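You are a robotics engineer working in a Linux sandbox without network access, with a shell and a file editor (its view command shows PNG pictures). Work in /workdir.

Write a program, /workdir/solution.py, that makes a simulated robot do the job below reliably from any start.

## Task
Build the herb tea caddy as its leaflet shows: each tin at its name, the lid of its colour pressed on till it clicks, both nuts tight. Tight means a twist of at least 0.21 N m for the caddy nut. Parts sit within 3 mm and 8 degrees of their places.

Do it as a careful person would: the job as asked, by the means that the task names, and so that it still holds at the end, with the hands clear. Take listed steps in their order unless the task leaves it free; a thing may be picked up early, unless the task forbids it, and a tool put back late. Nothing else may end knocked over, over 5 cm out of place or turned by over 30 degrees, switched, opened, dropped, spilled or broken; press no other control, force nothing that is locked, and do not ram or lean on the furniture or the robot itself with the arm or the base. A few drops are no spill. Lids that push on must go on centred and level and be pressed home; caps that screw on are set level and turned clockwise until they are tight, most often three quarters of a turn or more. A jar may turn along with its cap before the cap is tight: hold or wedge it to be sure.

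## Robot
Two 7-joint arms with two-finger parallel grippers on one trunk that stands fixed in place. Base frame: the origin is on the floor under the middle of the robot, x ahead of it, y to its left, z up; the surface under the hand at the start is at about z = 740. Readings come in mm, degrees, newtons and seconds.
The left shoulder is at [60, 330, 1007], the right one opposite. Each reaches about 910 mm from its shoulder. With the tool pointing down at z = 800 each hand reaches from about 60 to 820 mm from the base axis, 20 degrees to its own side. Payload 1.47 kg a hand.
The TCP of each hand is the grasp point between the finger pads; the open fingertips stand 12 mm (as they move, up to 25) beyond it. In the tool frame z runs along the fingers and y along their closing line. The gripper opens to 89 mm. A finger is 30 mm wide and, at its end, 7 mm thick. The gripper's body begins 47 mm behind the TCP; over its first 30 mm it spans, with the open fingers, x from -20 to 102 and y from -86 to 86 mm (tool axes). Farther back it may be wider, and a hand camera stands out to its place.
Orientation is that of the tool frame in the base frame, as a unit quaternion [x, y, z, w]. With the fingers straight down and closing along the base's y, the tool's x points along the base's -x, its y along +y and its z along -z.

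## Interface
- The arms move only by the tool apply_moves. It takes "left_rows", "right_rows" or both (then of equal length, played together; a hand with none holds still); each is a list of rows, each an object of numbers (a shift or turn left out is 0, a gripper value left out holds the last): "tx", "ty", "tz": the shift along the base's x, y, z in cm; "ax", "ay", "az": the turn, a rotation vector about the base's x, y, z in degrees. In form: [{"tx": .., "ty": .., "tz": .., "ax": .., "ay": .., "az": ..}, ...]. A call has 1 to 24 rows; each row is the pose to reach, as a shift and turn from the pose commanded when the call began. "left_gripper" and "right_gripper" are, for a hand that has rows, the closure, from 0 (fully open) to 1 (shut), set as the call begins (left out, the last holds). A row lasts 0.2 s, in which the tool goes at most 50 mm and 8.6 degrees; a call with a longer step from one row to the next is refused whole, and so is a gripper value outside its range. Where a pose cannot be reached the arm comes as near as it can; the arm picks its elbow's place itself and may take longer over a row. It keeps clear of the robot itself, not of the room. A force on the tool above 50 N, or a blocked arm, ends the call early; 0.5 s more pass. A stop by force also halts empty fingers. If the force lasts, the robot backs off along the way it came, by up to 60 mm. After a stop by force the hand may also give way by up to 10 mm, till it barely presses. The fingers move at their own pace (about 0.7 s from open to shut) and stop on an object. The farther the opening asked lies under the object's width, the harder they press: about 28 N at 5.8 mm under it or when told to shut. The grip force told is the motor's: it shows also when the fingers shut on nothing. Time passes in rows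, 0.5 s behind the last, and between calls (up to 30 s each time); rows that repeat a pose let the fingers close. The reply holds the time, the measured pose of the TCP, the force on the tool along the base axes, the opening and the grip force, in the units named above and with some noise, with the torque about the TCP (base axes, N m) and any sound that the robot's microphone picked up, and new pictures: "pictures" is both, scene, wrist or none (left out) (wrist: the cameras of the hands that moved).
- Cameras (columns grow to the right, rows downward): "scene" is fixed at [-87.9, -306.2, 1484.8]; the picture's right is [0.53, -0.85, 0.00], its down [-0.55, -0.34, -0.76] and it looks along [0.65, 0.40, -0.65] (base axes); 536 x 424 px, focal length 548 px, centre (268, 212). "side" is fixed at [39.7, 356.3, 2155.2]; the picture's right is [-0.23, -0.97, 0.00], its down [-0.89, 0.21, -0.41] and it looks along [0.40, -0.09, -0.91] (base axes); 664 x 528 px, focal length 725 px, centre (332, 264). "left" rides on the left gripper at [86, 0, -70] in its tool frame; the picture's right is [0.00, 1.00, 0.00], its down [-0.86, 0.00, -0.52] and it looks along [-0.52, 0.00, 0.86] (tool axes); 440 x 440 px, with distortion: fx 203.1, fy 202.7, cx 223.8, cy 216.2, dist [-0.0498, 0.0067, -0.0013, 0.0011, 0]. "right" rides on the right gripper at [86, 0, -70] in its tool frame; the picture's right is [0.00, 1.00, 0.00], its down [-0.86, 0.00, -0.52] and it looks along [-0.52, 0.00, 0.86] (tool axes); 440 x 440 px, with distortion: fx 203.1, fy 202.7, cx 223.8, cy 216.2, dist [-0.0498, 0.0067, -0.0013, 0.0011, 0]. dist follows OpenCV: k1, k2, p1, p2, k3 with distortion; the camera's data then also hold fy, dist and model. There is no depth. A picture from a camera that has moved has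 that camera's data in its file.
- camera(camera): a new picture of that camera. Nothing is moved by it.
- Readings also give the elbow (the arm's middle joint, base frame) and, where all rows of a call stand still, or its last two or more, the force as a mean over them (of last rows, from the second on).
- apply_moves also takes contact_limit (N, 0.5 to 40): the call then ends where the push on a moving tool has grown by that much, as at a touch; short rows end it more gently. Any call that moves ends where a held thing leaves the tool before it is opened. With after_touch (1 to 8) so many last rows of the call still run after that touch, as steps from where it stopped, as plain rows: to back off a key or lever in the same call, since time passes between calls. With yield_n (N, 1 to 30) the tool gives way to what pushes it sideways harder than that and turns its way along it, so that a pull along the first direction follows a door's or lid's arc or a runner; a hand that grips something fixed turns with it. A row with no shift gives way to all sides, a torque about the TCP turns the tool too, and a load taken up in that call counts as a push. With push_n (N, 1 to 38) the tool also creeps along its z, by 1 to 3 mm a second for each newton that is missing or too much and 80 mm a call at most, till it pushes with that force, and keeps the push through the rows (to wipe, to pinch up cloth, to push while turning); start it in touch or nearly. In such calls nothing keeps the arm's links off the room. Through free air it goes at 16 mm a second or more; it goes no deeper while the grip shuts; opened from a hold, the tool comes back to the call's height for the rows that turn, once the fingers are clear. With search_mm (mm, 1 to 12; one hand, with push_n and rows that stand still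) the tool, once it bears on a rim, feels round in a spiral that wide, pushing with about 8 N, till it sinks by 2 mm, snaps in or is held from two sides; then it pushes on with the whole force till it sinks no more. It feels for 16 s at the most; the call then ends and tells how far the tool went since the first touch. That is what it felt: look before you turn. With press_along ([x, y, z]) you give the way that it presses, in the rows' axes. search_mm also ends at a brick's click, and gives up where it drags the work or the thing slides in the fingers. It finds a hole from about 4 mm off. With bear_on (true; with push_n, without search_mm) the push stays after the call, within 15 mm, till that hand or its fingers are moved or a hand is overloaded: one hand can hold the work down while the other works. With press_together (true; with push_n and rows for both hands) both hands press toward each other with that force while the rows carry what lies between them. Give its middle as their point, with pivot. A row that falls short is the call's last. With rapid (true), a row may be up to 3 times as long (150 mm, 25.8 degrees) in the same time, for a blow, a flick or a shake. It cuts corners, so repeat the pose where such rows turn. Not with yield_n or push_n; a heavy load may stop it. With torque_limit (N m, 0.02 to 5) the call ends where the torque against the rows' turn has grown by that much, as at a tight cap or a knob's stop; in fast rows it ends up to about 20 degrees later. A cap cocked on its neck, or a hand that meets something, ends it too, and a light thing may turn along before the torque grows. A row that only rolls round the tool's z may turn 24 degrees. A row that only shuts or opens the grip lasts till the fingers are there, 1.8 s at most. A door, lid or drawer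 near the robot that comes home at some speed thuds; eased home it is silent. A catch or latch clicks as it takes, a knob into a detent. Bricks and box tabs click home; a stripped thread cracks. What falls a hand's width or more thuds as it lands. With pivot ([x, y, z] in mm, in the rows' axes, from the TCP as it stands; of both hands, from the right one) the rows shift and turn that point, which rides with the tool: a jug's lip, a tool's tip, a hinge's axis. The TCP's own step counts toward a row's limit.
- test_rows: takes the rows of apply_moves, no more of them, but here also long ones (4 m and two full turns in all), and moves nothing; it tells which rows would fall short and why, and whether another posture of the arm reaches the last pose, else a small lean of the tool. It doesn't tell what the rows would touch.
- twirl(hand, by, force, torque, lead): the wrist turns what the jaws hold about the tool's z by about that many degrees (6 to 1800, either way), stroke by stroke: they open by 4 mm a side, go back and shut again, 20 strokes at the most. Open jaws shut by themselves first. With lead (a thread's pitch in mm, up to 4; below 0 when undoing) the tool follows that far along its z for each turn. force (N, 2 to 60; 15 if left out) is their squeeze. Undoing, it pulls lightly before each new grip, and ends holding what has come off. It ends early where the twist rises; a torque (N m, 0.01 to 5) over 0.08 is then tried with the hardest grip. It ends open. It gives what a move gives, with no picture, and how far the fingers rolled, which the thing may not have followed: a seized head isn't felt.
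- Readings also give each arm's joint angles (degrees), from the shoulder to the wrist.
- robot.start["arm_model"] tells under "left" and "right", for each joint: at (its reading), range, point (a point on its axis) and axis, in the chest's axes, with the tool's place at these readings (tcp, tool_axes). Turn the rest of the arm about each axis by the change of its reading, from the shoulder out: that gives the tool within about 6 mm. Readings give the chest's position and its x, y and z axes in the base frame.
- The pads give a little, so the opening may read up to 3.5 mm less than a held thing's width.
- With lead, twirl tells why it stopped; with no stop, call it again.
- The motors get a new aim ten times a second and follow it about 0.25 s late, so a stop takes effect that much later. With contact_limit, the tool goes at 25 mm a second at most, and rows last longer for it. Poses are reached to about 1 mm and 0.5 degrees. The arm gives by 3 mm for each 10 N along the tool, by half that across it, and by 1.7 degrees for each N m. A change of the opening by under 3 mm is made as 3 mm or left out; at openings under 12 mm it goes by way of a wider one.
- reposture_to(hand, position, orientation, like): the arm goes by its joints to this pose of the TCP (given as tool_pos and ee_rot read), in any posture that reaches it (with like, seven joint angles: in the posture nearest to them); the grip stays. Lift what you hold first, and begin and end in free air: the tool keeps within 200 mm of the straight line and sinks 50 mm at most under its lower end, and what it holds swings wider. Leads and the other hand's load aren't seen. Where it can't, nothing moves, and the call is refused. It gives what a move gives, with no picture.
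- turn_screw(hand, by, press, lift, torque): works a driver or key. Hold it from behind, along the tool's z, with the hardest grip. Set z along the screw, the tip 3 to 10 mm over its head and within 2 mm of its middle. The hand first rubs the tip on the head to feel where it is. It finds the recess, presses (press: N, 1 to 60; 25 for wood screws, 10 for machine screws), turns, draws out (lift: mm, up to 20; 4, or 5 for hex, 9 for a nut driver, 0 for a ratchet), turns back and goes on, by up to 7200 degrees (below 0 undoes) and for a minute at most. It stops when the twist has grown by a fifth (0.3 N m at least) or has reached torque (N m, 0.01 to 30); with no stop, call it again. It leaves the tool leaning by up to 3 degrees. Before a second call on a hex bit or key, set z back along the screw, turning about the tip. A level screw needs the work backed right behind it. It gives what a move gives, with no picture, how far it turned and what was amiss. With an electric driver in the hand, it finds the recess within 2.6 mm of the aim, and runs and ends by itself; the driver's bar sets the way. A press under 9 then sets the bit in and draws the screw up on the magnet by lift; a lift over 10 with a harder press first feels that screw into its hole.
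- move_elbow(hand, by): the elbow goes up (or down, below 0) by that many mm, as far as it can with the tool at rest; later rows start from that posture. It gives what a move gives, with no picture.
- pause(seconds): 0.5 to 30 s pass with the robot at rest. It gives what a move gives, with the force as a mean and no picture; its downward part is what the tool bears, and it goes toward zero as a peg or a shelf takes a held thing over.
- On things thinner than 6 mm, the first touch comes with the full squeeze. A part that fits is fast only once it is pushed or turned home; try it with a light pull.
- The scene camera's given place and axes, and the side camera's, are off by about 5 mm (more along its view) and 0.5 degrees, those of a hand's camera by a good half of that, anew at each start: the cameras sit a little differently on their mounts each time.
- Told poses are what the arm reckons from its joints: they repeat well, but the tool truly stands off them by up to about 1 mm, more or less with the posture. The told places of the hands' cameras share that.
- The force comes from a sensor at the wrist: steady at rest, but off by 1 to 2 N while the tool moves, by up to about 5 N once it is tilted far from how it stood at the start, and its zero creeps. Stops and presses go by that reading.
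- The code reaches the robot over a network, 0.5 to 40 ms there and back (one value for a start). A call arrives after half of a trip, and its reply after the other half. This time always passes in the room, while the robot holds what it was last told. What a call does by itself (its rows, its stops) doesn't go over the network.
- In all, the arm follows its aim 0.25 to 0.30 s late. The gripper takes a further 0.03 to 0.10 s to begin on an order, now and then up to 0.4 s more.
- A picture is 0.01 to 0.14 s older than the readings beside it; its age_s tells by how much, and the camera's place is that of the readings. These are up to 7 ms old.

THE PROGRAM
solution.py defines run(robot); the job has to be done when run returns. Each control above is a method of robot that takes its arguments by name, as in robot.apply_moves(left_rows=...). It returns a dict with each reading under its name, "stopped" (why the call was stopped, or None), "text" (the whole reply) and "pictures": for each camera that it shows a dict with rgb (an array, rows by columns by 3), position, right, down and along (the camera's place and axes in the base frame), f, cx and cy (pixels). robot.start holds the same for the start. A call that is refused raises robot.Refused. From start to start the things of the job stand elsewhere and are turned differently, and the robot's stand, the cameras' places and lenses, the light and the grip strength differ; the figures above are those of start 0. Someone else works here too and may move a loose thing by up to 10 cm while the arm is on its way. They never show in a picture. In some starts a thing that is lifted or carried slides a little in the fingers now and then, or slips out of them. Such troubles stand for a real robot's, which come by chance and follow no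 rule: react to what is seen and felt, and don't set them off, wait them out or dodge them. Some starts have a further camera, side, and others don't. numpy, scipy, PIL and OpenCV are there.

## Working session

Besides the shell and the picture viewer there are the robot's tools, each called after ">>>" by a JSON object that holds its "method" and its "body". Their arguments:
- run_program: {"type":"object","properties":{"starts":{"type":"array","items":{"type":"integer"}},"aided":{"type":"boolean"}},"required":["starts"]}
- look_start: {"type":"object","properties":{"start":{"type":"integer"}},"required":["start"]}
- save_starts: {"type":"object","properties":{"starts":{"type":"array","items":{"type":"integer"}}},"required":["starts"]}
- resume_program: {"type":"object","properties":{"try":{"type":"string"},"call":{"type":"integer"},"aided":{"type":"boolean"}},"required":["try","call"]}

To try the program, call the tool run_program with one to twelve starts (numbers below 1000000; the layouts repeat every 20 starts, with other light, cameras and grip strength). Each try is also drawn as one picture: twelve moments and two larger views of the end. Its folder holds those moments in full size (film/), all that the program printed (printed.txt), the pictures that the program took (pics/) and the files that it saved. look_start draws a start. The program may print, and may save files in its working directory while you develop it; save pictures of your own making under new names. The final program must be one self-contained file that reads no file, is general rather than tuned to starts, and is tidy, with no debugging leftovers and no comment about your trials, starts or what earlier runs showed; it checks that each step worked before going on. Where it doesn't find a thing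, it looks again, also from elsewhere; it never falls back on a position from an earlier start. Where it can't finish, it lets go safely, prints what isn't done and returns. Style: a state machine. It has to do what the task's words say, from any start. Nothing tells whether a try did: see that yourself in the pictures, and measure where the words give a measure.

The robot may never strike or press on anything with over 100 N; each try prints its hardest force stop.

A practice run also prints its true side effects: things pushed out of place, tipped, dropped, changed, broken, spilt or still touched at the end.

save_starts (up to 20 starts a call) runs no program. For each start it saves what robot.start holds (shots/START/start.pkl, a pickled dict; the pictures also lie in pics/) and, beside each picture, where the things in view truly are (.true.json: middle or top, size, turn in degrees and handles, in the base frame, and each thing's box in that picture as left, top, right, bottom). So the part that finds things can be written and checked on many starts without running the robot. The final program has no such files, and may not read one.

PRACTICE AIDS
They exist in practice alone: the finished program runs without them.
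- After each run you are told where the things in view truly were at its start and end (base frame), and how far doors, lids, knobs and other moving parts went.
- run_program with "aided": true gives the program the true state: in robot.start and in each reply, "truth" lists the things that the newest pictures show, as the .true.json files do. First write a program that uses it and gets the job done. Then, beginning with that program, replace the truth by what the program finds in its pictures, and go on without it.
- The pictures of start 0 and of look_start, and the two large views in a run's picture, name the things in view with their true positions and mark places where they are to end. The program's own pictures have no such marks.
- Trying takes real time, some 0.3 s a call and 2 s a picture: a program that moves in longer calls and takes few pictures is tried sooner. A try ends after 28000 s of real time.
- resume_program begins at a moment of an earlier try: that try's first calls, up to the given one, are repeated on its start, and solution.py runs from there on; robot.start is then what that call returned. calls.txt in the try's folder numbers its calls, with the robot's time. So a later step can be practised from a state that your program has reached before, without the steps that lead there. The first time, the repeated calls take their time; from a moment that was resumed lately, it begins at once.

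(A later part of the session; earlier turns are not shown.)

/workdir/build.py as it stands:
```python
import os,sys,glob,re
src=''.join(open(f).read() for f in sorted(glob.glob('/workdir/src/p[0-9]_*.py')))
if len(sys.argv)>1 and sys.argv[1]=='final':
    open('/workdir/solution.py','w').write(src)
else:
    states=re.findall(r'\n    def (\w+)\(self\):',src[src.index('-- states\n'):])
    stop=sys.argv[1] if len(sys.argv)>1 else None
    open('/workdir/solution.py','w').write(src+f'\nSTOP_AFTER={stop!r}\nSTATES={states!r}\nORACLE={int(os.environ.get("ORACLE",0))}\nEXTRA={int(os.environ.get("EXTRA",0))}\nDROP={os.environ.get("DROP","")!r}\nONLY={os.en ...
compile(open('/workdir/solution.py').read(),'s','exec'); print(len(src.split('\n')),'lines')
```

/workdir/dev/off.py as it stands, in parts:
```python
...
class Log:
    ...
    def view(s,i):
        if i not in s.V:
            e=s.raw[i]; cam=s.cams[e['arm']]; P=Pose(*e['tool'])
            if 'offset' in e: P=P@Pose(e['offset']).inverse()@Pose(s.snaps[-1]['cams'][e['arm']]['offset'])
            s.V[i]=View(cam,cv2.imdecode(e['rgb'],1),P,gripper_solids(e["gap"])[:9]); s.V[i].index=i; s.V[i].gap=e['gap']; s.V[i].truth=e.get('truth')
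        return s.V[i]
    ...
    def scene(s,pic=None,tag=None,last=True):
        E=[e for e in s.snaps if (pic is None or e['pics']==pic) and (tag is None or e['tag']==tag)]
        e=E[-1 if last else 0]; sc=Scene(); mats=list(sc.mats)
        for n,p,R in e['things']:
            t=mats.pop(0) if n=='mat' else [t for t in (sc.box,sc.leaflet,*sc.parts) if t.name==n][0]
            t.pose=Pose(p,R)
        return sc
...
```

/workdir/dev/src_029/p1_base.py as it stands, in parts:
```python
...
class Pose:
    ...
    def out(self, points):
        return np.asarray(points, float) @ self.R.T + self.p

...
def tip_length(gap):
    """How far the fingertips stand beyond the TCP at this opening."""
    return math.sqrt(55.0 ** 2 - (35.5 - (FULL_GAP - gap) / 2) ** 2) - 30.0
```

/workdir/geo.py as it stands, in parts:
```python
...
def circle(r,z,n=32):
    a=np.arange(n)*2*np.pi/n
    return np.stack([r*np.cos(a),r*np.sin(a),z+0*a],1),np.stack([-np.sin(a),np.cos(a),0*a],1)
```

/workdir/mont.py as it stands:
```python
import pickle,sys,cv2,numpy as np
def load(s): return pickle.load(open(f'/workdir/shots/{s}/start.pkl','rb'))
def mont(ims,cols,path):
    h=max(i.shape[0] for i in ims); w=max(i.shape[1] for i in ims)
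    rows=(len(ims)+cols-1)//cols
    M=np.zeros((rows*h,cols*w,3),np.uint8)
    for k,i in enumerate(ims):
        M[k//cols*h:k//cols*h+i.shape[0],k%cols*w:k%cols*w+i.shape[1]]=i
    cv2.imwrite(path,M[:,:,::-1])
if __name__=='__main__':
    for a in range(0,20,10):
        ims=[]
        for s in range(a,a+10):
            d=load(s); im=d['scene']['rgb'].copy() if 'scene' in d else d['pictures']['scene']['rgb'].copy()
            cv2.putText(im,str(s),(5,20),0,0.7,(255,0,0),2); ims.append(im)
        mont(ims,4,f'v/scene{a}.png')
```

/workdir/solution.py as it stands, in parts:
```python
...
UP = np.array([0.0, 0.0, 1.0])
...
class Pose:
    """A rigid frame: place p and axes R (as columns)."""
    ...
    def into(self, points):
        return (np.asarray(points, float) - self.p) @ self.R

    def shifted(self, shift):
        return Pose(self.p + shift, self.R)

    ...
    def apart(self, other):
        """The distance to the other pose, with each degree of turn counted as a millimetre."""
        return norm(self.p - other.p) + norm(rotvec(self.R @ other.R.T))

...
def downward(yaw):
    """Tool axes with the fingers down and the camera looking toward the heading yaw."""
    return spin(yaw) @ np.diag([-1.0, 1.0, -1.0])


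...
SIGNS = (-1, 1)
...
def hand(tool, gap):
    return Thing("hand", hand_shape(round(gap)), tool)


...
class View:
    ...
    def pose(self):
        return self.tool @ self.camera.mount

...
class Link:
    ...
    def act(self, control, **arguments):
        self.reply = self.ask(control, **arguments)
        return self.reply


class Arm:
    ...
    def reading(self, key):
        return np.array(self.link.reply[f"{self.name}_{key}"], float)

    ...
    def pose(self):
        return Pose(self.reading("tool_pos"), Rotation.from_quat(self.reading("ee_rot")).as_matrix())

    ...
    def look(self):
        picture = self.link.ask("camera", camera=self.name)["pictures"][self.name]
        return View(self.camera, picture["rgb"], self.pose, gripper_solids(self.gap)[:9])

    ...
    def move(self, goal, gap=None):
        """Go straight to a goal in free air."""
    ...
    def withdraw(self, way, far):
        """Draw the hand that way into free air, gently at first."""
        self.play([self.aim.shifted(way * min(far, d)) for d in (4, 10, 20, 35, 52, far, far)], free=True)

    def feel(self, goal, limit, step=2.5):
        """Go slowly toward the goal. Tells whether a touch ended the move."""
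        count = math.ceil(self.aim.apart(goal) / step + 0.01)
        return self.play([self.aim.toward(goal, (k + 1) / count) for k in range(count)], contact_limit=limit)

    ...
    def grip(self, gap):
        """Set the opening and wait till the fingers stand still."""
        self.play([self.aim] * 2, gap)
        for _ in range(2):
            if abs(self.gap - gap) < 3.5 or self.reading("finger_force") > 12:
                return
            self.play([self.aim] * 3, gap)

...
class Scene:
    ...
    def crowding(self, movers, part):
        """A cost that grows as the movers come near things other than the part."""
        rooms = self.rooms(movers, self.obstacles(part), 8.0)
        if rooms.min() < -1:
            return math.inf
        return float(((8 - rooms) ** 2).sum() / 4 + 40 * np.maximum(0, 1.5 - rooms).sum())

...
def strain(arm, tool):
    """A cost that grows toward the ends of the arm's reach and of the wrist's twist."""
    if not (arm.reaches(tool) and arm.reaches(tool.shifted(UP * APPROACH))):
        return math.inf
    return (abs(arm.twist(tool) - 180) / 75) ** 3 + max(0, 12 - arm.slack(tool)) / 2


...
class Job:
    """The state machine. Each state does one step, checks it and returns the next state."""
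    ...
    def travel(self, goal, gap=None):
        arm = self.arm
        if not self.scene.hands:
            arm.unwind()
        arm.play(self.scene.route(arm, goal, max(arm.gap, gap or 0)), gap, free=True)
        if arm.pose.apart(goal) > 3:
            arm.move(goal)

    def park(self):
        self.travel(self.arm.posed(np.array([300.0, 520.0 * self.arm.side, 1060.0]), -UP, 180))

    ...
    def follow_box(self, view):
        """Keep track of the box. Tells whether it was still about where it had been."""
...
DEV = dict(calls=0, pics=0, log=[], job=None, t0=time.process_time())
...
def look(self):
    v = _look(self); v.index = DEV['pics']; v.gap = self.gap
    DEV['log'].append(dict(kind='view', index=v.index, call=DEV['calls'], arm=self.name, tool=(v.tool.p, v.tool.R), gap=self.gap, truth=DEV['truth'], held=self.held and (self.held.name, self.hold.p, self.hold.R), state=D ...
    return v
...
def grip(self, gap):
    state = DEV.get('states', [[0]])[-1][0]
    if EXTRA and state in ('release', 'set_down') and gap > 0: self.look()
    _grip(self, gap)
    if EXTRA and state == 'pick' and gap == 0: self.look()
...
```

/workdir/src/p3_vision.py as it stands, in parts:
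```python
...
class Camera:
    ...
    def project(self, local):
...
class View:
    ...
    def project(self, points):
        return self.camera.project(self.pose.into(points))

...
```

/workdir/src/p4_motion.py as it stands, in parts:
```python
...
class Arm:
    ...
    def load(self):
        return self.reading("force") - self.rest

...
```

```bash
cd /workdir; for r in 81 91; do echo == $r; grep -E 'refit (purple|blue) (tin|lid)|true (purple|blue)|^  [A-Z!]' runs/033_start$r/printed.txt | awk '/LOCATE: purple tin/{c=1} c' | grep -v 'CHOOSE\|CARRY' | sed 's/(call.*//; s/^ *//' | awk '/^[A-Z]/{s=$0; next} {print s "  " $0}' | grep -v '^\(LOCATE\|PICK\|SET_DOWN\)' | cut -c1-170 | head -70; done
```

```text
== 81
AIM: purple tin    refit purple tin v57(1) ok e0.76 c0.61 d[ 0.9  0.1 -0.6] r[-0.   0.7 -0. ] -> [553.0 269.5 884.3|-121.4/0.8]
AIM: purple tin    true purple tin d[-0.9 -1.1  0.3] tilt-0(1) yaw0.0 
VERIFY: purple tin    refit purple tin v58(1) ok e0.74 c0.36 d[ 0.6  0.8 -0.1] r[ 0. -0.  0.] -> [552.6 269.4 813.8|-121.5/0.1]
VERIFY: purple tin    true purple tin d[-0.3  0.3  1.8] tilt0(0) yaw0.0 
AIM: blue tin    refit blue tin v61(1) ok e0.60 c0.80 d[ 1.1  0.2 -2.2] r[-0.   0.4 -0. ] -> [561.8 77.5 872.3|-134.7/0.3]
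AIM: blue tin    true blue tin d[-0.1  0.6  2.3] tilt-1(1) yaw0.0 
AIM: blue tin    refit blue tin v65(1) ok e0.70 c0.70 d[ 0.8  0.  -1.1] r[-0. -0.  0.] -> [611.2 282.0 885.5|149.0/0.1]
AIM: blue tin    true blue tin d[-0.8  1.   1.5] tilt0(0) yaw0.0 
VERIFY: blue tin    refit blue tin v66(1) ok e0.84 c0.00 d[ 0.7 -1.1 -0.1] r[-0.  -0.1  0. ] -> [611.6 282.0 813.9|149.0/0.2]
VERIFY: blue tin    true blue tin d[0.7 0.9 1.9] tilt0(0) yaw0.0 
AIM: purple lid    refit purple lid v90(1) ok e0.71 c0.85 d[ 0.8  0.  -0.1] r[ 0.  -2.2  0. ] -> [552.6 270.6 855.1|-121.2/2.3]
AIM: purple lid    true purple lid d[-0.6 -0.7  0.1] tilt1(1) yaw0.0 
AIM: purple lid    refit purple tin v90(1) ok e0.82 c0.00 d[ 0. -0.  0.] r[0. 0. 0.] -> [552.3 269.2 813.8|-121.3/0.1]
AIM: purple lid    true purple tin d[-0.6  0.2  1.8] tilt0(0) yaw0.0 
VERIFY: purple lid    refit purple lid v91(1) ok e0.80 c0.95 d[0.6 1.3 0.1] r[-0.  0. -0.] -> [553.3 269.9 821.3|-121.3/0.1]
VERIFY: purple lid    true purple lid d[ 0.3 -0.1  2.3] tilt0(0) yaw0.0 
AIM: blue lid    refit blue lid v94(1) ok e0.78 c0.90 d[ 0.5  0.2 -1.8] r[-0.  -0.6 -0. ] -> [541.8 58.8 825.8|-90.0/0.3]
AIM: blue lid    true blue lid d[ 1.8 -0.2  2.8] tilt-1(1) yaw0.0 
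AIM: blue lid    refit blue lid v98(1) ok e0.78 c0.86 d[ 0.6 -0.  -0.2] r[-0.  -1.8 -0. ] -> [612.1 281.0 855.0|148.7/1.6]
AIM: blue lid    true blue lid d[-1.1  1.1  0. ] tilt2(0) yaw0.0 
AIM: blue lid    refit blue tin v98(1) ok e0.71 c0.00 d[ 0.1 -0.   0. ] r[-0.  0. -0.] -> [611.8 281.8 813.9|149.0/0.2]
AIM: blue lid    true blue tin d[-0.1  0.7  1.9] tilt0(0) yaw0.0 
VERIFY: blue lid    refit blue lid v99(1) ok e0.86 c0.87 d[ 1.4 -0.8  0. ] r[-0.  0. -0.] -> [615.0 280.8 821.3|148.5/0.1]
VERIFY: blue lid    true blue lid d[1.  0.8 2.3] tilt0(0) yaw0.0 
VERIFY: blue lid    !!TROUBLE it sits off its place
AIM: blue lid    refit blue lid v102(1) ok e0.67 c0.78 d[-0.7 -0.   0.6] r[-0.  -0.6  0. ] -> [611.2 281.9 853.9|148.5/0.6]
AIM: blue lid    true blue lid d[ 1.1 -0.1  1.9] tilt1(0) yaw0.0 
AIM: blue lid    refit blue tin v102(1) ok e0.71 c0.92 d[ 2.3 -0.6  0. ] r[-0.  0. -0.] -> [614.2 281.1 813.9|148.9/0.2]
AIM: blue lid    true blue tin d[ 0.3 -0.   1.9] tilt0(0) yaw0.0 
VERIFY: blue lid    refit blue lid v103(1) ok e0.86 c0.86 d[ 0.2 -0.2  0. ] r[-0.  0. -0.] -> [614.9 281.4 821.3|148.4/0.1]
VERIFY: blue lid    true blue lid d[0.9 0.3 2.3] tilt0(0) yaw0.0 
INSPECT: handle    refit purple lid v105(2) ok e0.78 c0.90 d[ 1.2 -0.  -0.2] r[ 0.  0. -0.] -> [554.9 270.0 819.9|-121.4/0.1]
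INSPECT: handle    true purple lid d[ 0.9 -0.   1.9] tilt0(0) yaw0.0 
INSPECT: handle    refit blue lid v105(2) ok e0.83 c0.87 d[-0.7 -0.4 -0.2] r[ 0. -0.  0.] -> [614.0 280.8 820.0|148.4/0.1]
INSPECT: handle    true blue lid d[ 0.1 -0.2  2. ] tilt0(0) yaw0.0 
INSPECT: orange lid    refit purple lid v108(2) ok e0.77 c0.89 d[-0.  -0.1 -0.2] r[ 0.  0. -0.] -> [554.6 269.8 819.7|-121.4/0.1]
INSPECT: orange lid    true purple lid d[ 0.6 -0.2  1.7] tilt0(0) yaw0.0 
INSPECT: orange lid    refit blue lid v108(2) ok e0.80 c0.88 d[ 0.1  0.1 -0.2] r[ 0. -0.  0.] -> [613.9 280.8 819.8|148.4/0.1]
INSPECT: orange lid    true blue lid d[-0.1 -0.2  1.8] tilt0(0) yaw0.0 
INSPECT: purple lid    refit purple lid v111(2) ok e0.79 c0.91 d[ 0.2 -0.2 -0.1] r[ 0.  0. -0.] -> [552.6 268.0 819.5|-166.3/0.1]
INSPECT: purple lid    true purple lid d[ 0.6 -0.   1.5] tilt0(0) yaw0.0 
INSPECT: purple lid    refit blue lid v111(2) ok e0.80 c0.88 d[-0.1 -0.1 -0.1] r[ 0. -0.  0.] -> [614.1 280.6 819.7|148.4/0.1]
INSPECT: purple lid    true blue lid d[ 0.1 -0.4  1.7] tilt0(0) yaw0.0 
INSPECT: blue lid    refit purple lid v114(2) ok e0.83 c0.91 d[-3.2 -0.3 -0.1] r[ 0.  0. -0.] -> [549.1 267.6 819.4|-166.3/0.1]
INSPECT: blue lid    true purple lid d[ 0.1 -0.4  1.4] tilt0(0) yaw0.0 
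INSPECT: blue lid    refit blue lid v114(2) ok e0.75 c0.89 d[ 1.2 -1.  -0.1] r[ 0. -0.  0.] -> [611.5 281.4 819.5|-166.3/0.1]
INSPECT: blue lid    true blue lid d[-0.4 -0.6  1.5] tilt0(0) yaw0.0 
CENTRE: purple lid    !!TROUBLE the fingers met something on the way down
INSPECT: handle    refit purple lid v117(2) ok e0.83 c0.91 d[-0.1  0.1 -0.1] r[ 0.  0. -0.] -> [549.2 267.6 819.3|-166.3/0.1]
INSPECT: handle    true purple lid d[ 0.2 -0.4  1.3] tilt0(0) yaw0.0 
INSPECT: handle    refit blue lid v117(2) ok e0.77 c0.88 d[ 0.1  0.2 -0.2] r[ 0. -0.  0.] -> [611.8 281.5 819.3|-166.3/0.1]
INSPECT: handle    true blue lid d[-0.2 -0.5  1.3] tilt0(0) yaw0.0 
CENTRE: purple lid    !!TROUBLE the fingers met something on the way down
INSPECT: handle    refit purple lid v120(2) ok e0.83 c0.92 d[-0.1 -0.1 -0.1] r[ 0.  0. -0.] -> [548.9 267.7 819.2|-166.3/0.1]
INSPECT: handle    true purple lid d[-0.1 -0.3  1.2] tilt0(0) yaw0.0 
INSPECT: handle    refit blue lid v120(2) ok e0.77 c0.89 d[-0.1 -0.1 -0.1] r[ 0. -0.  0.] -> [611.5 281.6 819.2|-166.3/0.1]
INSPECT: handle    true blue lid d[-0.4 -0.4  1.2] tilt0(0) yaw0.0 
== 91
AIM: purple tin    refit purple tin v61(1) ok e0.75 c0.62 d[-0.2  0.   0.6] r[0.  0.1 0. ] -> [601.9 290.1 881.4|-121.9/0.5]
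AIM: purple tin    true purple tin d[-0.  -0.6 -0.6] tilt-1(1) yaw0.0 
VERIFY: purple tin    refit purple tin v62(1) ok e0.76 c0.40 d[ 0.6  0.8 -0. ] r[ 0. -0.  0.] -> [603.4 291.0 812.5|-121.9/0.1]
VERIFY: purple tin    true purple tin d[0.4 0.1 0.5] tilt0(0) yaw0.0 
AIM: blue tin    refit blue tin v68(1) ok e0.86 c1.00 d[-4.2 -0.1  4.5] r[0.  2.8 0. ] -> [564.9 112.2 863.3|-135.1/2.9]
AIM: blue tin    true blue tin d[ 1.   1.3 -3.6] tilt2(1) yaw0.0 MISS
AIM: blue tin    refit blue tin v69(1) ok e0.83 c1.00 d[ 0.  -0.1 -0.2] r[0.  1.3 0. ] -> [565.0 111.2 870.2|-135.0/1.5]
AIM: blue tin    true blue tin d[ 1.6  1.8 -3.8] tilt-2(4) yaw0.0 MISS
AIM: blue tin    refit blue tin v73(1) ok e0.65 c0.66 d[-0.   0.   0.1] r[-0.   0.2  0. ] -> [660.7 303.8 882.1|-122.0/0.5]
AIM: blue tin    true blue tin d[-0.1 -1.   0.1] tilt1(0) yaw0.0 
VERIFY: blue tin    refit blue tin v74(1) ok e0.74 c0.00 d[ 0.9  1.  -0. ] r[ 0.1 -0.   0. ] -> [661.9 304.8 812.5|-122.0/0.1]
VERIFY: blue tin    true blue tin d[-0.  -0.1  0.5] tilt0(0) yaw0.0 
VERIFY: blue tin    refit blue tin v76(1) ok e0.72 c0.00 d[ 0.3 -0.5 -0. ] r[ 0. -0.  0.] -> [660.6 303.4 812.5|-166.7/0.1]
VERIFY: blue tin    true blue tin d[0.7 0.4 0.5] tilt0(0) yaw0.0 
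AIM: purple lid    refit purple lid v100(1) ok e0.75 c0.79 d[-0.1  0.1  0.4] r[ 0.  -0.6  0. ] -> [603.0 290.8 853.4|-121.6/0.4]
AIM: purple lid    true purple lid d[-0.  -0.2 -0.6] tilt-1(1) yaw0.0 
AIM: purple lid    refit purple tin v100(1) ok e0.81 c0.00 d[0.1 0.1 0. ] r[0. 0. 0.] -> [603.2 290.8 812.5|-121.8/0.1]
AIM: purple lid    true purple tin d[ 0.2 -0.2  0.5] tilt0(0) yaw0.0 
VERIFY: purple lid    refit purple lid v101(1) ok e0.87 c0.96 d[0.5 0.5 0.1] r[-0.  0. -0.] -> [603.9 291.5 819.9|-121.7/0.1]
VERIFY: purple lid    true purple lid d[-0.1  0.5  0.9] tilt0(0) yaw0.0 
AIM: blue lid    refit blue lid v104(1) ok e0.86 c0.82 d[-0.6 -0.   1.2] r[ 0.  -1.8  0. ] -> [660.0 303.9 852.1|148.4/2.0]
AIM: blue lid    true blue lid d[-0.2 -0.  -0.9] tilt1(1) yaw0.0 
AIM: blue lid    refit blue tin v104(1) ok e0.64 c0.00 d[-0.   0.3  0. ] r[-0. -0. -0.] -> [660.3 303.8 812.5|-166.6/0.1]
AIM: blue lid    true blue tin d[0.3 0.8 0.5] tilt0(0) yaw0.0 
VERIFY: blue lid    refit blue lid v105(1) ok e0.84 c0.86 d[ 0.6 -0.7  0.1] r[0. 0. 0.] -> [661.5 303.1 819.9|148.3/0.0]
VERIFY: blue lid    true blue lid d[0.5 0.1 0.9] tilt0(0) yaw0.0 
INSPECT: handle    refit purple lid v107(2) ok e0.82 c0.94 d[ 0.6 -0.3 -0. ] r[ 0.  0. -0.] -> [604.6 291.4 818.7|-121.7/0.1]
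INSPECT: handle    true purple lid d[0.6 0.4 0.7] tilt0(0) yaw0.0 
INSPECT: handle    refit blue lid v107(2) ok e0.76 c0.90 d[ 0.3  0.3 -0.1] r[ 0. -0.  0.] -> [661.8 303.4 818.7|148.3/0.0]
INSPECT: handle    true blue lid d[-0.2  0.4  0.7] tilt0(0) yaw0.0 
CENTRE: purple lid    !!TROUBLE the fingers met something on the way down
INSPECT: handle    refit purple lid v110(2) ok e0.80 c0.93 d[-0.   0.  -0.1] r[ 0.  0. -0.] -> [604.6 291.4 818.6|-121.8/0.1]
INSPECT: handle    true purple lid d[0.6 0.4 0.6] tilt0(0) yaw0.0 
INSPECT: handle    refit blue lid v110(2) ok e0.78 c0.89 d[-0.   0.1 -0.1] r[ 0. -0.  0.] -> [661.8 303.4 818.6|148.3/0.1]
INSPECT: handle    true blue lid d[-0.2  0.4  0.6] tilt0(0) yaw0.0 
CENTRE: purple lid    !!TROUBLE the fingers met something on the way down
INSPECT: handle    refit purple lid v113(2) ok e0.76 c0.94 d[ 0.   0.  -0.1] r[ 0.  0. -0.] -> [604.6 291.6 818.4|-121.8/0.1]
INSPECT: handle    true purple lid d[0.6 0.6 0.4] tilt0(0) yaw0.0 
INSPECT: handle    refit blue lid v113(2) ok e0.76 c0.89 d[ 0.1 -0.2 -0.1] r[ 0. -0.  0.] -> [661.9 303.4 818.5|148.3/0.1]
INSPECT: handle    true blue lid d[-0.1  0.4  0.5] tilt0(0) yaw0.0 
INSPECT: pink lid    refit purple lid v116(2) ok e0.82 c0.94 d[-0.1  0.  -0.1] r[ 0.  0. -0.] -> [604.5 291.5 818.4|-121.7/0.1]
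INSPECT: pink lid    true purple lid d[0.5 0.5 0.4] tilt0(0) yaw0.0 
INSPECT: pink lid    refit blue lid v116(2) ok e0.80 c0.89 d[ 0.   0.3 -0.1] r[ 0. -0.  0.] -> [661.9 303.5 818.5|148.3/0.2]
INSPECT: pink lid    true blue lid d[-0.1  0.5  0.5] tilt0(0) yaw0.0 
CENTRE: purple lid    !!TROUBLE the fingers met something on the way down
INSPECT: handle    refit purple lid v119(2) ok e0.77 c0.94 d[-0.1 -0.1 -0. ] r[ 0.  0. -0.] -> [604.5 291.4 818.4|-121.7/0.2]
INSPECT: handle    true purple lid d[0.4 0.4 0.4] tilt0(0) yaw0.0 
INSPECT: handle    refit blue lid v119(2) ok e0.76 c0.90 d[-0.1  0.  -0.1] r[ 0. -0.  0.] -> [661.8 303.5 818.4|148.3/0.2]
INSPECT: handle    true blue lid d[-0.2  0.5  0.4] tilt0(0) yaw0.0 
```

```bash
cd /workdir; W=150 ./lg 033_start91 'CENTRE: purple lid' 12; echo ...;  W=150 ./lg 033_start91 'CENTRE: purple lid' 9 2; echo; grep -A400 'INSPECT: handle' runs/033_start81/printed.txt | grep -v 'true \|refit \(pink\|green\|yellow\|orange\)' | sed -e "s/'contact_limit': /cl/; s/'[a-z]*_gripper': /gr/; s/stopped in row/row/; s/(left hand): //; s/^ *//; s/(call.*//" | cut -c1-140 | grep -v '^ *$' | head -90
```

```text
CENTRE: purple lid  (t 801)
#464 l n10 {gr0.39} -> [604.6 292.1 870.3|13.2/0.4] F[0.2, 0.6, -1.3] T0.00 g53.9/0 
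refit box v108(1) ok e0.75 c0.86 d[-0.3 -0.4 -0. ] r[-0.  0.  0.] -> [608.6 260.7 789.6|-166.7/0.0]
true box d[-0.4 -0.3  0.6] yaw0.3
#466 l n2  -> [603.9 291.3 860.1|13.3/0.2] F[-0.1, 1.0, -1.5] T0.00 g53.9/0 
#467 l n8 {cl4} -> [604.7 291.4 832.4|13.3/0.3] F[-0.5, 0.5, -0.2] T-0.02 g53.9/0 row 8 TOUCH
!!TROUBLE the fingers met something on the way down
purple lid: the fingers met something on the way down
RECOVER: purple lid  (t 808)
#468 l n2  -> [604.7 291.1 862.1|13.3/0.0] F[0.0, 1.0, -0.9] T0.00 g53.9/0 
CHOOSE: purple lid  (t 808)
INSPECT: handle  (t 808)
...
CENTRE: purple lid  (t 818)
#474 l n10 {gr0.39} -> [605.2 291.1 870.3|13.4/0.4] F[-0.2, 0.6, -1.0] T0.00 g53.9/0 
refit box v111(1) ok e0.74 c0.86 d[-0.2 -0.  -0. ] r[-0.   0.   0.1] -> [608.7 260.9 789.5|-166.7/0.0]
true box d[-0.3 -0.1  0.5] yaw0.3
#476 l n2  -> [603.8 291.7 860.7|13.4/0.3] F[0.0, 0.7, -1.1] T0.01 g53.9/0 
#477 l n8 {cl4} -> [604.6 291.2 832.5|13.4/0.3] F[-0.1, 0.7, -0.3] T0.00 g53.9/0 row 8 TOUCH
!!TROUBLE the fingers met something on the way down
purple lid: the fingers met something on the way down
RECOVER: purple lid  (t 825)

INSPECT: handle  
#489 l n10 {gr0.0} -> [559.7 238.8 940.0|-90.5/0.3] F[0.2, -0.1, -0.1] T-0.01 g88.8/0 
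#491 l n22 {gr0.0} -> [559.7 239.0 941.0|62.9/0.2] F[0.3, 0.0, 0.0] T0.00 g88.8/0 
#492 l n2 {gr0.0} -> [559.8 239.3 941.1|69.6/0.3] F[0.1, -0.1, -0.2] T-0.01 g88.8/0 
refit box v105(1) ok e0.95 c0.85 d[-0.   0.2 -0. ] r[-0. -0. -0.] -> [559.6 239.4 791.0|-166.3/0.1]
refit box v105(2) ok e0.94 c0.85 d[-0.1 -0.3 -0. ] r[ 0.  0. -0.] -> [559.5 239.2 791.0|-166.4/0.1]
refit purple lid v105(2) ok e0.78 c0.90 d[ 1.2 -0.  -0.2] r[ 0.  0. -0.] -> [554.9 270.0 819.9|-121.4/0.1]
refit blue lid v105(2) ok e0.83 c0.87 d[-0.7 -0.4 -0.2] r[ 0. -0.  0.] -> [614.0 280.8 820.0|148.4/0.1]
CENTRE: orange lid  
#494 l n4 {gr0.39} -> [496.4 251.7 872.0|58.7/0.2] F[0.4, 0.0, -0.1] T0.01 g54.0/0 
refit box v106(1) ok e0.89 c0.91 d[-0.2  0.2 -0. ] r[-0.  -0.  -0.1] -> [559.3 239.4 791.0|-166.4/0.1]
#496 l n2  -> [496.5 251.8 861.1|58.8/0.2] F[0.0, -0.1, 0.2] T-0.01 g54.0/0 
#497 l n8 {cl4} -> [496.9 251.9 831.6|58.3/0.2] F[0.1, -0.1, -0.1] T0.01 g54.0/0 
#498 l n2 {gr1.0} -> [496.7 251.9 831.6|58.3/0.2] F[0.1, 0.0, 0.1] T0.01 g49.2/27 
#499 l n4 {cl3} -> [493.3 255.1 831.5|58.4/0.2] F[0.1, -0.1, 0.0] T-0.01 g49.2/28 
#500 l n2 {gr0.39} -> [494.4 254.5 831.5|58.4/0.2] F[0.3, 0.0, 0.2] T-0.01 g54.0/0 
#501 l n7  -> [493.9 254.6 901.4|58.4/0.1] F[-0.1, -0.1, -0.4] T-0.02 g54.0/0 
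INSPECT: orange lid  
#502 l n22 {gr0.0} -> [559.1 239.4 940.8|-90.5/0.2] F[0.2, 0.0, 0.0] T0.00 g88.8/0 
#503 l n1 {gr0.0} -> [558.9 239.7 940.8|-90.4/0.2] F[0.1, 0.1, -0.1] T0.00 g88.8/0 
#505 l n22 {gr0.0} -> [559.6 239.8 940.7|62.7/0.0] F[0.2, -0.3, -0.2] T-0.02 g88.8/0 
#506 l n2 {gr0.0} -> [559.6 239.8 941.5|69.6/0.1] F[0.0, -0.2, -0.1] T-0.01 g88.8/0 
refit box v108(1) ok e0.95 c0.85 d[ 0.2  0.  -0. ] r[-0.   0.   0.1] -> [559.5 239.4 791.0|-166.3/0.1]
refit box v108(2) ok e0.90 c0.86 d[-0.2 -0.3 -0. ] r[-0.  0. -0.] -> [559.3 239.1 791.0|-166.4/0.1]
refit purple lid v108(2) ok e0.77 c0.89 d[-0.  -0.1 -0.2] r[ 0.  0. -0.] -> [554.6 269.8 819.7|-121.4/0.1]
refit blue lid v108(2) ok e0.80 c0.88 d[ 0.1  0.1 -0.2] r[ 0. -0.  0.] -> [613.9 280.8 819.8|148.4/0.1]
CENTRE: purple lid  
#508 l n16 {gr0.39} -> [554.7 270.1 871.0|-31.6/0.2] F[0.0, -0.2, -0.2] T-0.01 g54.0/0 
refit box v109(1) ok e0.84 c0.91 d[-0.3  0.2 -0. ] r[-0.   0.  -0.1] -> [559.0 239.3 791.0|-166.4/0.1]
#510 l n2  -> [554.3 270.3 861.4|-31.4/0.2] F[0.5, -0.3, -0.1] T0.01 g54.0/0 
#511 l n8 {cl4} -> [554.3 270.0 831.3|-31.4/0.4] F[0.4, 0.0, 0.2] T0.00 g54.0/0 
#512 l n2 {gr1.0} -> [554.3 269.9 831.7|-31.4/0.2] F[0.2, 0.2, 0.3] T0.00 g48.7/27 
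#513 l n3 {cl3} -> [552.4 268.5 831.8|-31.4/0.2] F[0.3, -0.2, -0.4] T0.00 g48.7/27 
#514 l n2 {gr0.39} -> [552.4 268.5 831.8|-31.4/0.2] F[0.1, -0.2, -0.4] T0.00 g53.5/0 
#515 l n7  -> [552.7 268.5 901.6|-31.3/0.1] F[0.4, 0.1, 0.1] T-0.01 g53.5/0 
INSPECT: purple lid  
#516 l n10 {gr0.0} -> [558.5 238.7 941.2|-90.2/0.3] F[0.3, -0.2, -0.1] T-0.01 g88.8/0 
#518 l n22 {gr0.0} -> [559.3 238.9 941.2|62.9/0.2] F[0.1, -0.1, -0.4] T0.00 g88.8/0 
#519 l n2 {gr0.0} -> [559.2 239.2 941.0|69.5/0.2] F[0.2, -0.4, 0.0] T-0.01 g88.8/0 
refit box v111(1) ok e0.94 c0.85 d[ 0.7 -0.1 -0. ] r[-0.  -0.   0.1] -> [559.7 239.3 791.0|-166.3/0.1]
refit box v111(2) ok e0.94 c0.86 d[-0.1 -0.3 -0. ] r[-0. -0.  0.] -> [559.6 239.0 791.0|-166.3/0.1]
refit purple lid v111(2) ok e0.79 c0.91 d[ 0.2 -0.2 -0.1] r[ 0.  0. -0.] -> [552.6 268.0 819.5|-166.3/0.1]
refit blue lid v111(2) ok e0.80 c0.88 d[-0.1 -0.1 -0.1] r[ 0. -0.  0.] -> [614.1 280.6 819.7|148.4/0.1]
CENTRE: blue lid  
#521 l n22 {gr0.39} -> [614.3 280.6 871.2|-76.6/0.0] F[0.4, -0.1, -0.2] T0.00 g53.5/0 
refit box v112(1) ok e0.83 c0.91 d[-0.2  0.5  0. ] r[-0.  0.  0.] -> [559.4 239.5 791.0|-166.3/0.1]
#523 l n2  -> [613.8 281.5 861.2|-76.6/0.0] F[0.1, -0.1, -0.1] T0.00 g53.5/0 
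#524 l n8 {cl4} -> [613.3 281.5 832.8|-76.6/0.1] F[0.5, 0.3, 2.0] T-0.03 g54.0/1 
#525 l n2 {gr1.0} -> [614.1 281.3 833.8|-76.6/0.3] F[-0.6, -0.4, 3.6] T0.00 g48.7/28 
#526 l n4 {cl3} -> [611.7 282.5 833.9|-76.6/0.4] F[0.4, -0.1, 2.8] T0.00 g48.7/28 row 4 TOUCH
#527 l n2 {gr0.39} -> [611.9 282.1 832.4|-76.6/0.3] F[1.2, 0.0, 2.4] T0.00 g53.5/1 
#528 l n7  -> [612.0 282.0 901.1|-76.8/0.4] F[0.4, -0.3, 0.0] T0.00 g53.5/0 
INSPECT: blue lid  
#529 l n3 {gr0.0} -> [559.3 238.8 940.4|-90.1/0.2] F[0.5, 0.0, -0.3] T-0.01 g88.8/0 
#531 l n22 {gr0.0} -> [559.3 239.3 941.2|62.9/0.3] F[0.5, -0.2, 0.0] T-0.01 g88.8/0 
#532 l n2 {gr0.0} -> [559.3 239.4 941.2|69.8/0.2] F[0.4, -0.4, -0.1] T0.00 g88.8/0 
refit box v114(1) ok e0.95 c0.85 d[-0.  -0.2 -0. ] r[-0. -0. -0.] -> [559.4 239.3 791.0|-166.3/0.1]
refit box v114(2) ok e0.92 c0.85 d[-0.2 -0.3 -0. ] r[-0.  0. -0.] -> [559.2 239.0 791.0|-166.3/0.1]
refit purple lid v114(2) ok e0.83 c0.91 d[-3.2 -0.3 -0.1] r[ 0.  0. -0.] -> [549.1 267.6 819.4|-166.3/0.1]
refit blue lid v114(2) ok e0.75 c0.89 d[ 1.2 -1.  -0.1] r[ 0. -0.  0.] -> [611.5 281.4 819.5|-166.3/0.1]
CENTRE: purple lid  
#534 l n10 {gr0.39} -> [549.7 268.1 870.7|13.9/0.2] F[0.0, -0.3, -0.3] T0.00 g53.5/0 
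refit box v115(1) ok e0.73 c0.88 d[ 0.1  0.4 -0. ] r[-0. -0.  0.] -> [559.3 239.4 791.0|-166.3/0.1]
#536 l n2  -> [549.2 268.3 861.0|13.6/0.2] F[0.3, -0.2, 0.0] T-0.01 g53.5/0 
#537 l n8 {cl4} -> [549.1 267.9 832.7|13.6/0.1] F[-0.1, -0.3, 0.3] T-0.01 g53.5/0 row 8 TOUCH
!!TROUBLE the fingers met something on the way down
purple lid: the fingers met something on the way down
RECOVER: purple lid  
#538 l n2  -> [549.3 268.0 862.2|13.6/0.0] F[-0.2, -0.3, -0.2] T-0.02 g53.5/0 
CHOOSE: purple lid  
INSPECT: handle  
#539 l n16 {gr0.0} -> [559.9 239.1 941.6|-90.5/0.0] F[0.4, -0.5, 0.1] T0.00 g88.8/0 
#541 l n22 {gr0.0} -> [559.3 239.1 940.8|62.8/0.3] F[0.3, -0.4, -0.1] T-0.01 g88.8/0 
#542 l n2 {gr0.0} -> [559.5 239.2 940.8|69.5/0.2] F[0.3, 0.0, -0.1] T-0.01 g88.8/0 
refit box v117(1) ok e0.95 c0.86 d[ 0.2 -0.  -0. ] r[-0. -0. -0.] -> [559.6 239.3 791.0|-166.3/0.1]
refit box v117(2) ok e0.90 c0.87 d[-0.2 -0.4 -0. ] r[0. 0. 0.] -> [559.4 238.9 791.0|-166.3/0.1]
refit purple lid v117(2) ok e0.83 c0.91 d[-0.1  0.1 -0.1] r[ 0.  0. -0.] -> [549.2 267.6 819.3|-166.3/0.1]
refit blue lid v117(2) ok e0.77 c0.88 d[ 0.1  0.2 -0.2] r[ 0. -0.  0.] -> [611.8 281.5 819.3|-166.3/0.1]
CENTRE: purple lid  
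#544 l n9 {gr0.39} -> [548.8 267.5 870.6|13.8/0.3] F[0.7, -0.3, 0.2] T0.00 g53.5/0 
refit box v118(1) ok e0.72 c0.88 d[-0.2  0.2 -0. ] r[-0. -0.  0.] -> [559.2 239.1 791.0|-166.3/0.1]
#546 l n2  -> [548.3 268.2 860.6|13.8/0.3] F[0.4, -0.2, -0.2] T-0.01 g53.5/0 
#547 l n8 {cl4} -> [549.4 268.3 832.7|13.8/0.3] F[0.3, 0.1, 0.5] T0.00 g53.5/0 row 8 TOUCH
!!TROUBLE the fingers met something on the way down
purple lid: the fingers met something on the way down
RECOVER: purple lid  
#548 l n2  -> [548.5 267.8 862.2|13.8/0.3] F[0.2, -0.3, -0.1] T-0.01 g53.5/0 
CHOOSE: purple lid  
INSPECT: handle  
#549 l n16 {gr0.0} -> [559.1 239.1 940.3|-90.4/0.2] F[0.4, -0.3, -0.2] T-0.01 g88.8/0 
```

```bash
cd /workdir; python -c "
import pickle,glob,numpy as np
np.set_printoptions(suppress=True,precision=2,linewidth=170)
for s in range(20):
    d=pickle.load(open(f'shots/{s}/start.pkl','rb'))
    print(s,np.round(d['left_joint angles']),np.round(d['right_joint angles']),np.round(d['left_tool_pos']),np.round(d['right_tool_pos']))
print(d['arm_model']['right'])
"; grep -h '^J ' runs/0{29,32,33}*/printed.txt
```

```text
0 [  76.  -24.  -55.  120.  -20.   75. -151.] [  83.  -28.  -48.  118.  -21.   82. -139.] [ 465.  246. 1022.] [ 424. -184. 1057.]
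1 [  61.  -24.  -22.  118.   -9.   84. -139.] [  83.  -21.  -51.  121.  -17.   73. -141.] [ 368.  132. 1088.] [ 435. -157. 1016.]
2 [  38.  -15.   -1.  112.   -0.   83. -143.] [  77.  -16.  -64.  118.  -15.   70. -161.] [ 382.   89. 1092.] [ 500. -278. 1003.]
3 [  52.  -32.  -18.  122.   -9.   88. -143.] [  83.  -17.  -52.  122.  -14.   69. -142.] [ 346.  183. 1103.] [ 440. -145.  998.]
4 [  38.  -21.  -16.  125.   -6.   75. -155.] [  59.  -23.  -21.  116.   -8.   85. -139.] [ 415.  204. 1041.] [ 369. -130. 1098.]
5 [  59.  -32.  -22.  121.  -11.   89. -140.] [  83.  -20.  -50.  118.  -16.   76. -141.] [ 348.  180. 1104.] [ 437. -153. 1037.]
6 [  40.  -12.  -13.  121.   -3.   70. -152.] [  94.  -40.  -54.  110.  -31.   95. -136.] [ 438.  152. 1016.] [ 438. -230. 1099.]
7 [  74.  -47.  -41.  125.  -29.   94. -138.] [  45.  -15.   -7.  114.   -2.   81. -141.] [ 375.  271. 1078.] [ 382.  -86. 1079.]
8 [  97.  -24.  -72.  118.  -24.   72. -145.] [ -87.   35.  103.  114.  -34.   78. -153.] [490. 215. 996.] [ 518. -328.  997.]
9 [  40.  -10.  -13.  120.   -2.   70. -152.] [  74.  -45.  -40.  124.  -27.   93. -139.] [ 441.  139. 1013.] [ 379. -265. 1082.]
10 [  59.  -18.  -30.  116.   -9.   80. -149.] [  21.   -3.    4.  105.    0.   78. -154.] [ 429.  174. 1070.] [ 480. -128. 1060.]
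11 [  38.  -19.  -15.  119.   -5.   79. -155.] [  85.  -25.  -50.  117.  -19.   80. -139.] [ 421.  194. 1066.] [ 432. -167. 1051.]
12 [  39.  -17.  -15.  119.   -4.   78. -154.] [  49.  -19.  -12.  114.   -4.   84. -142.] [ 425.  183. 1057.] [ 375. -114. 1098.]
13 [  37.  -23.  -15.  120.   -6.   82. -156.] [  84.  -27.  -50.  119.  -20.   79. -139.] [ 408.  217. 1081.] [ 429. -175. 1046.]
14 [  80.  -22.  -55.  124.  -19.   70. -147.] [  60.  -26.  -22.  121.   -9.   83. -139.] [456. 208. 997.] [ 365. -142. 1080.]
15 [  44.  -18.   -7.  118.   -2.   80. -143.] [-88. -28.  74. 110.  27.  79. 158.] [ 377.  104. 1070.] [ 514. -331. 1030.]
16 [  39.  -15.  -14.  116.   -4.   79. -153.] [  84.  -26.  -50.  118.  -20.   80. -139.] [ 430.  169. 1069.] [ 430. -171. 1050.]
17 [  39.  -18.  -15.  121.   -5.   77. -154.] [  83.  -19.  -52.  123.  -16.   70. -141.] [ 423.  187. 1050.] [ 437. -152.  998.]
18 [  65.  -26.  -48.  122.  -19.   76. -156.] [  28.   -2.    4.  111.    0.   72. -148.] [ 454.  281. 1029.] [ 455.  -83. 1020.]
19 [  38.  -22.  -16.  129.   -6.   73. -156.] [  80.  -32.  -46.  120.  -23.   84. -139.] [ 411.  213. 1023.] [ 414. -205. 1065.]
{'at': [79.82, -32.39, -45.91, 119.9, -22.83, 84.36, -139.0], 'range': [[-175.0, 175.0], [-116.0, 118.0], [-175.0, 175.0], [-3.0, 181.0], [-175.0, 175.0], [-95.0, 178.0], [-175.0, 175.0]], 'point': [[60.0, -330.0, 0.0], [60.0, -330.0, 0.0], [32.3, -484.5, 247.4], [74.8, -460.8, 267.0], [356.7, -254.7, 304.6], [356.7, -254.7, 304.6], [414.1, -204.9, 207.7]], 'axis': [[0.0, 0.0, 1.0], [-0.9843, 0.1767, 0.0], [-0.0947, -0.5272, 0.8444], [-0.5776, 0.7199, 0.3847], [0.7501, 0.6541, -0.0978], [-0.6573, 0.7536, -0.0016], [0.0014, -0.0008, -1.0]], 'slides': [False, False, False, False, False, False, False], 'tcp': [414.3, -205.0, 57.9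], 'tool_axes': [[-1.0, -0.0017, -0.0014], [-0.0017, 1.0, -0.0008], [0.0014, -0.0008, -1.0]]}
J [175.6 115.5 158.3 160.9 175.6 144.3 175.6] rss 565 MB
J [175.5 103.9 151.5 160.8 152.5 148.6 175.9] rss 709 MB
J [175.6 100.6 151.2 161.6 175.1 122.2 175.6] rss 686 MB
J [175.6  63.9 118.2 161.4  60.8  97.2 140.6] rss 390 MB
J [176.4  75.7 132.1 161.2  72.5 103.5 117.3] rss 369 MB
J [153.3  79.1 152.6 160.1 101.4  97.4 115.1] rss 395 MB
J [ 38.4  70.9  36.7 162.3  30.4  87.  118.6] rss 379 MB
J [ 76.5  69.1  42.8 162.2 128.2  88.2 123.5] rss 398 MB
```

```bash
cd /workdir; W=150 ./lg 033_start81 'INSERT: blue lid' 24; cat > /tmp/f.py <<'E'
exec(open('/workdir/dev/off.py').read())
L=Log('033_start81'); ims=[]
for i in (115,112):
    v=L.view(i); print(v.gap)
    for s in (1,-1):
        side=v.gap/2; tip=tip_length(v.gap)
        c=v.tool.out([15,s*(side+8),tip-20]); sc=6; size=480
        u=v.project(np.array([c]))[0]; M=np.array([[sc,0,size/2-sc*u[0]],[0,sc,size/2-sc*u[1]]])
        im=cv2.warpAffine(np.clip(v.rgb*1.6,0,255).astype(np.uint8),M,(size,size),flags=cv2.INTER_CUBIC)
        for t,col in ((0,(0,255,0)),(7,(255,0,0)),(11,(255,255,0)),(15,(0,255,255))):
            P=v.tool.out([[15,s*(side+t),tip-d] for d in range(0,46,5)])
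            for w in v.project(P)@M[:,:2].T+M[:,2]: cv2.circle(im,(int(w[0]),int(w[1])),2,col,-1)
        ims.append(im)
mont(ims,2,'/tmp/a.png')
E
python /tmp/f.py
```

```text
INSERT: blue lid  (t 790)
#453 l n4  -> [610.7 282.1 854.9|-31.3/1.9] F[0.2, -0.1, -0.3] T0.00 g48.7/28 
#454 l n14 {cl2.5} -> [611.4 282.0 836.0|-31.3/1.9] F[0.0, 0.1, -0.2] T0.01 g48.7/27 row 12 TOUCH
#455 l n2 {'push_n': 1.5} -> [611.6 282.2 835.8|-31.3/1.9] F[-0.1, 0.2, 0.8] T0.00 g48.7/27 
#456 l n7 {'push_n': 1.5} -> [611.9 281.5 835.5|-31.3/1.9] F[-0.3, 0.0, 0.7] T0.00 g48.7/28 
#457 l n7 {'push_n': 1.5} -> [612.1 282.0 831.5|-31.4/2.1] F[-0.1, -0.5, 0.3] T-0.01 g48.7/27 
#458 l n2 {cl2.5} -> [612.6 282.1 831.3|-31.3/2.1] F[-0.1, -0.2, 0.6] T-0.01 g48.7/28 row 2 TOUCH
RELEASE: blue lid  (t 800)
#459 l n2 {gr0.39} -> [612.6 282.1 831.4|-31.4/2.1] F[0.1, 0.0, -0.3] T-0.01 g54.0/0 
#460 l n7  -> [610.6 283.6 901.4|-31.4/2.1] F[0.6, 0.0, -0.4] T-0.01 g54.0/0 
VERIFY: blue lid  (t 804)
#461 l n2 {gr0.0} -> [610.6 283.6 901.3|-31.4/2.1] F[0.6, -0.2, -0.3] T-0.01 g88.8/0 
refit box v99(1) ok e0.77 c0.90 d[ 0.3 -0.  -0. ] r[-0.   0.  -0.2] -> [559.6 239.3 791.0|-166.4/0.1]
true box d[0.6 0.3 2. ] yaw-0.4
refit blue lid v99(1) ok e0.86 c0.87 d[ 1.4 -0.8  0. ] r[-0.  0. -0.] -> [615.0 280.8 821.3|148.5/0.1]
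true blue lid d[1.  0.8 2.3] tilt0(0) yaw0.0 
!!TROUBLE it sits off its place
blue lid: it sits off its place
RECOVER: blue lid  (t 805)
#463 l n2  -> [610.6 283.5 901.3|-31.4/2.1] F[0.6, -0.1, -0.3] T0.00 g88.8/0 
CHOOSE: blue lid  (t 806)
LOCATE: blue lid  (t 806)
plan blue lid left tool [615.0 280.8 833.0|-46.5/0.1] tw139 slack158 pitch0 gap56 spot None 1.3s
#464 l n4 {gr0.37} -> [614.6 280.2 902.7|-46.3/0.2] F[0.4, -0.1, -0.4] T-0.01 g55.9/0 
53.5
53.5
```

View /tmp/a.png

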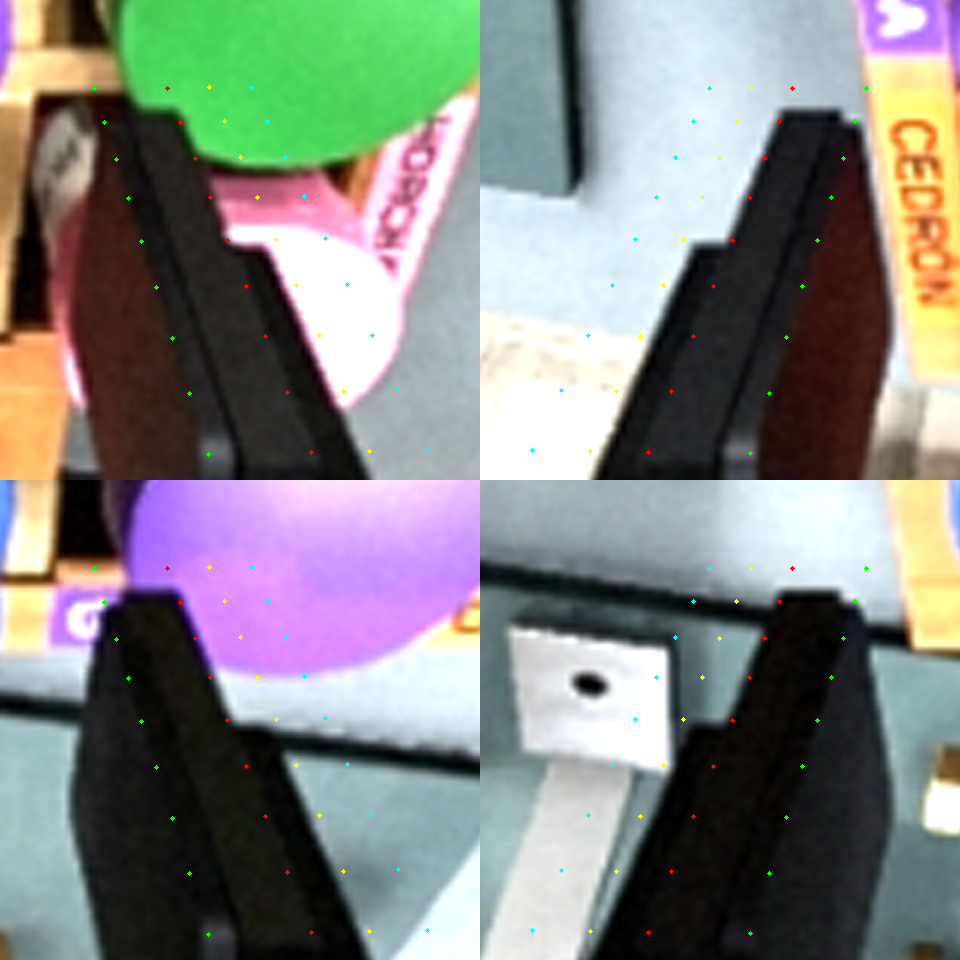

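```bash
cd /workdir; python build.py; cat >> solution.py <<'E'

def J(a): return np.round(a.reading('joint angles'))
_survey = Job.survey
def survey(self):
    for arm in (self.right, self.left):
        self.arm = arm
        print('Q start', arm.name, J(arm)); self.park(); print('Q park', J(arm), arm.reading('elbow'))
        r = self.link.act('move_elbow', hand=arm.name, by=300); print('Q elbow', J(arm), arm.reading('elbow'), arm.pose.apart(arm.aim), r['text'][-200:] if 0 else '')
    DEV['J'] = 0
    return _survey(self)
Job.survey = survey
def choose(self):
    print('Q after survey', DEV['J'], J(self.left), J(self.right))
    arm, box = self.left, self.scene.box.pose
    best = None
    for s in SIGNS:
        for u in SIGNS:
            for yaw in (90, 270):
                tool = box @ Pose((s * 150, u * 48, 30), downward(yaw))
                c = strain(arm, tool) + self.scene.crowding([hand(tool.shifted(-UP * 45), 54)], None)
                if best is None or c < best[0]: best = (c, s, u, yaw)
    c, s, u, yaw = best
    for t in (3, 6, 8, 10, 12, 14, 17, 20, 25):
        tool = box @ Pose((s * (102 + 27 + t), u * 48, tip_length(54)), downward(yaw))
        self.travel(tool.shifted(UP * 15), 54); arm.grip(54); arm.move(tool.shifted(UP * 8))
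        hit = arm.feel(tool.shifted(-UP * 38), 2.5, 1.5)
        q = box.into(arm.pose.p)
        print('Q t', t, hit, 'out %.1f depth %.1f' % (abs(q[0]) - 102 - arm.gap / 2, tip_length(54) - q[2]), arm.load)
        arm.withdraw(UP, 60)
        self.follow_box(arm.look()); box = self.scene.box.pose
    raise Stop
Job.choose = choose
E
```

```text
2018 lines
```

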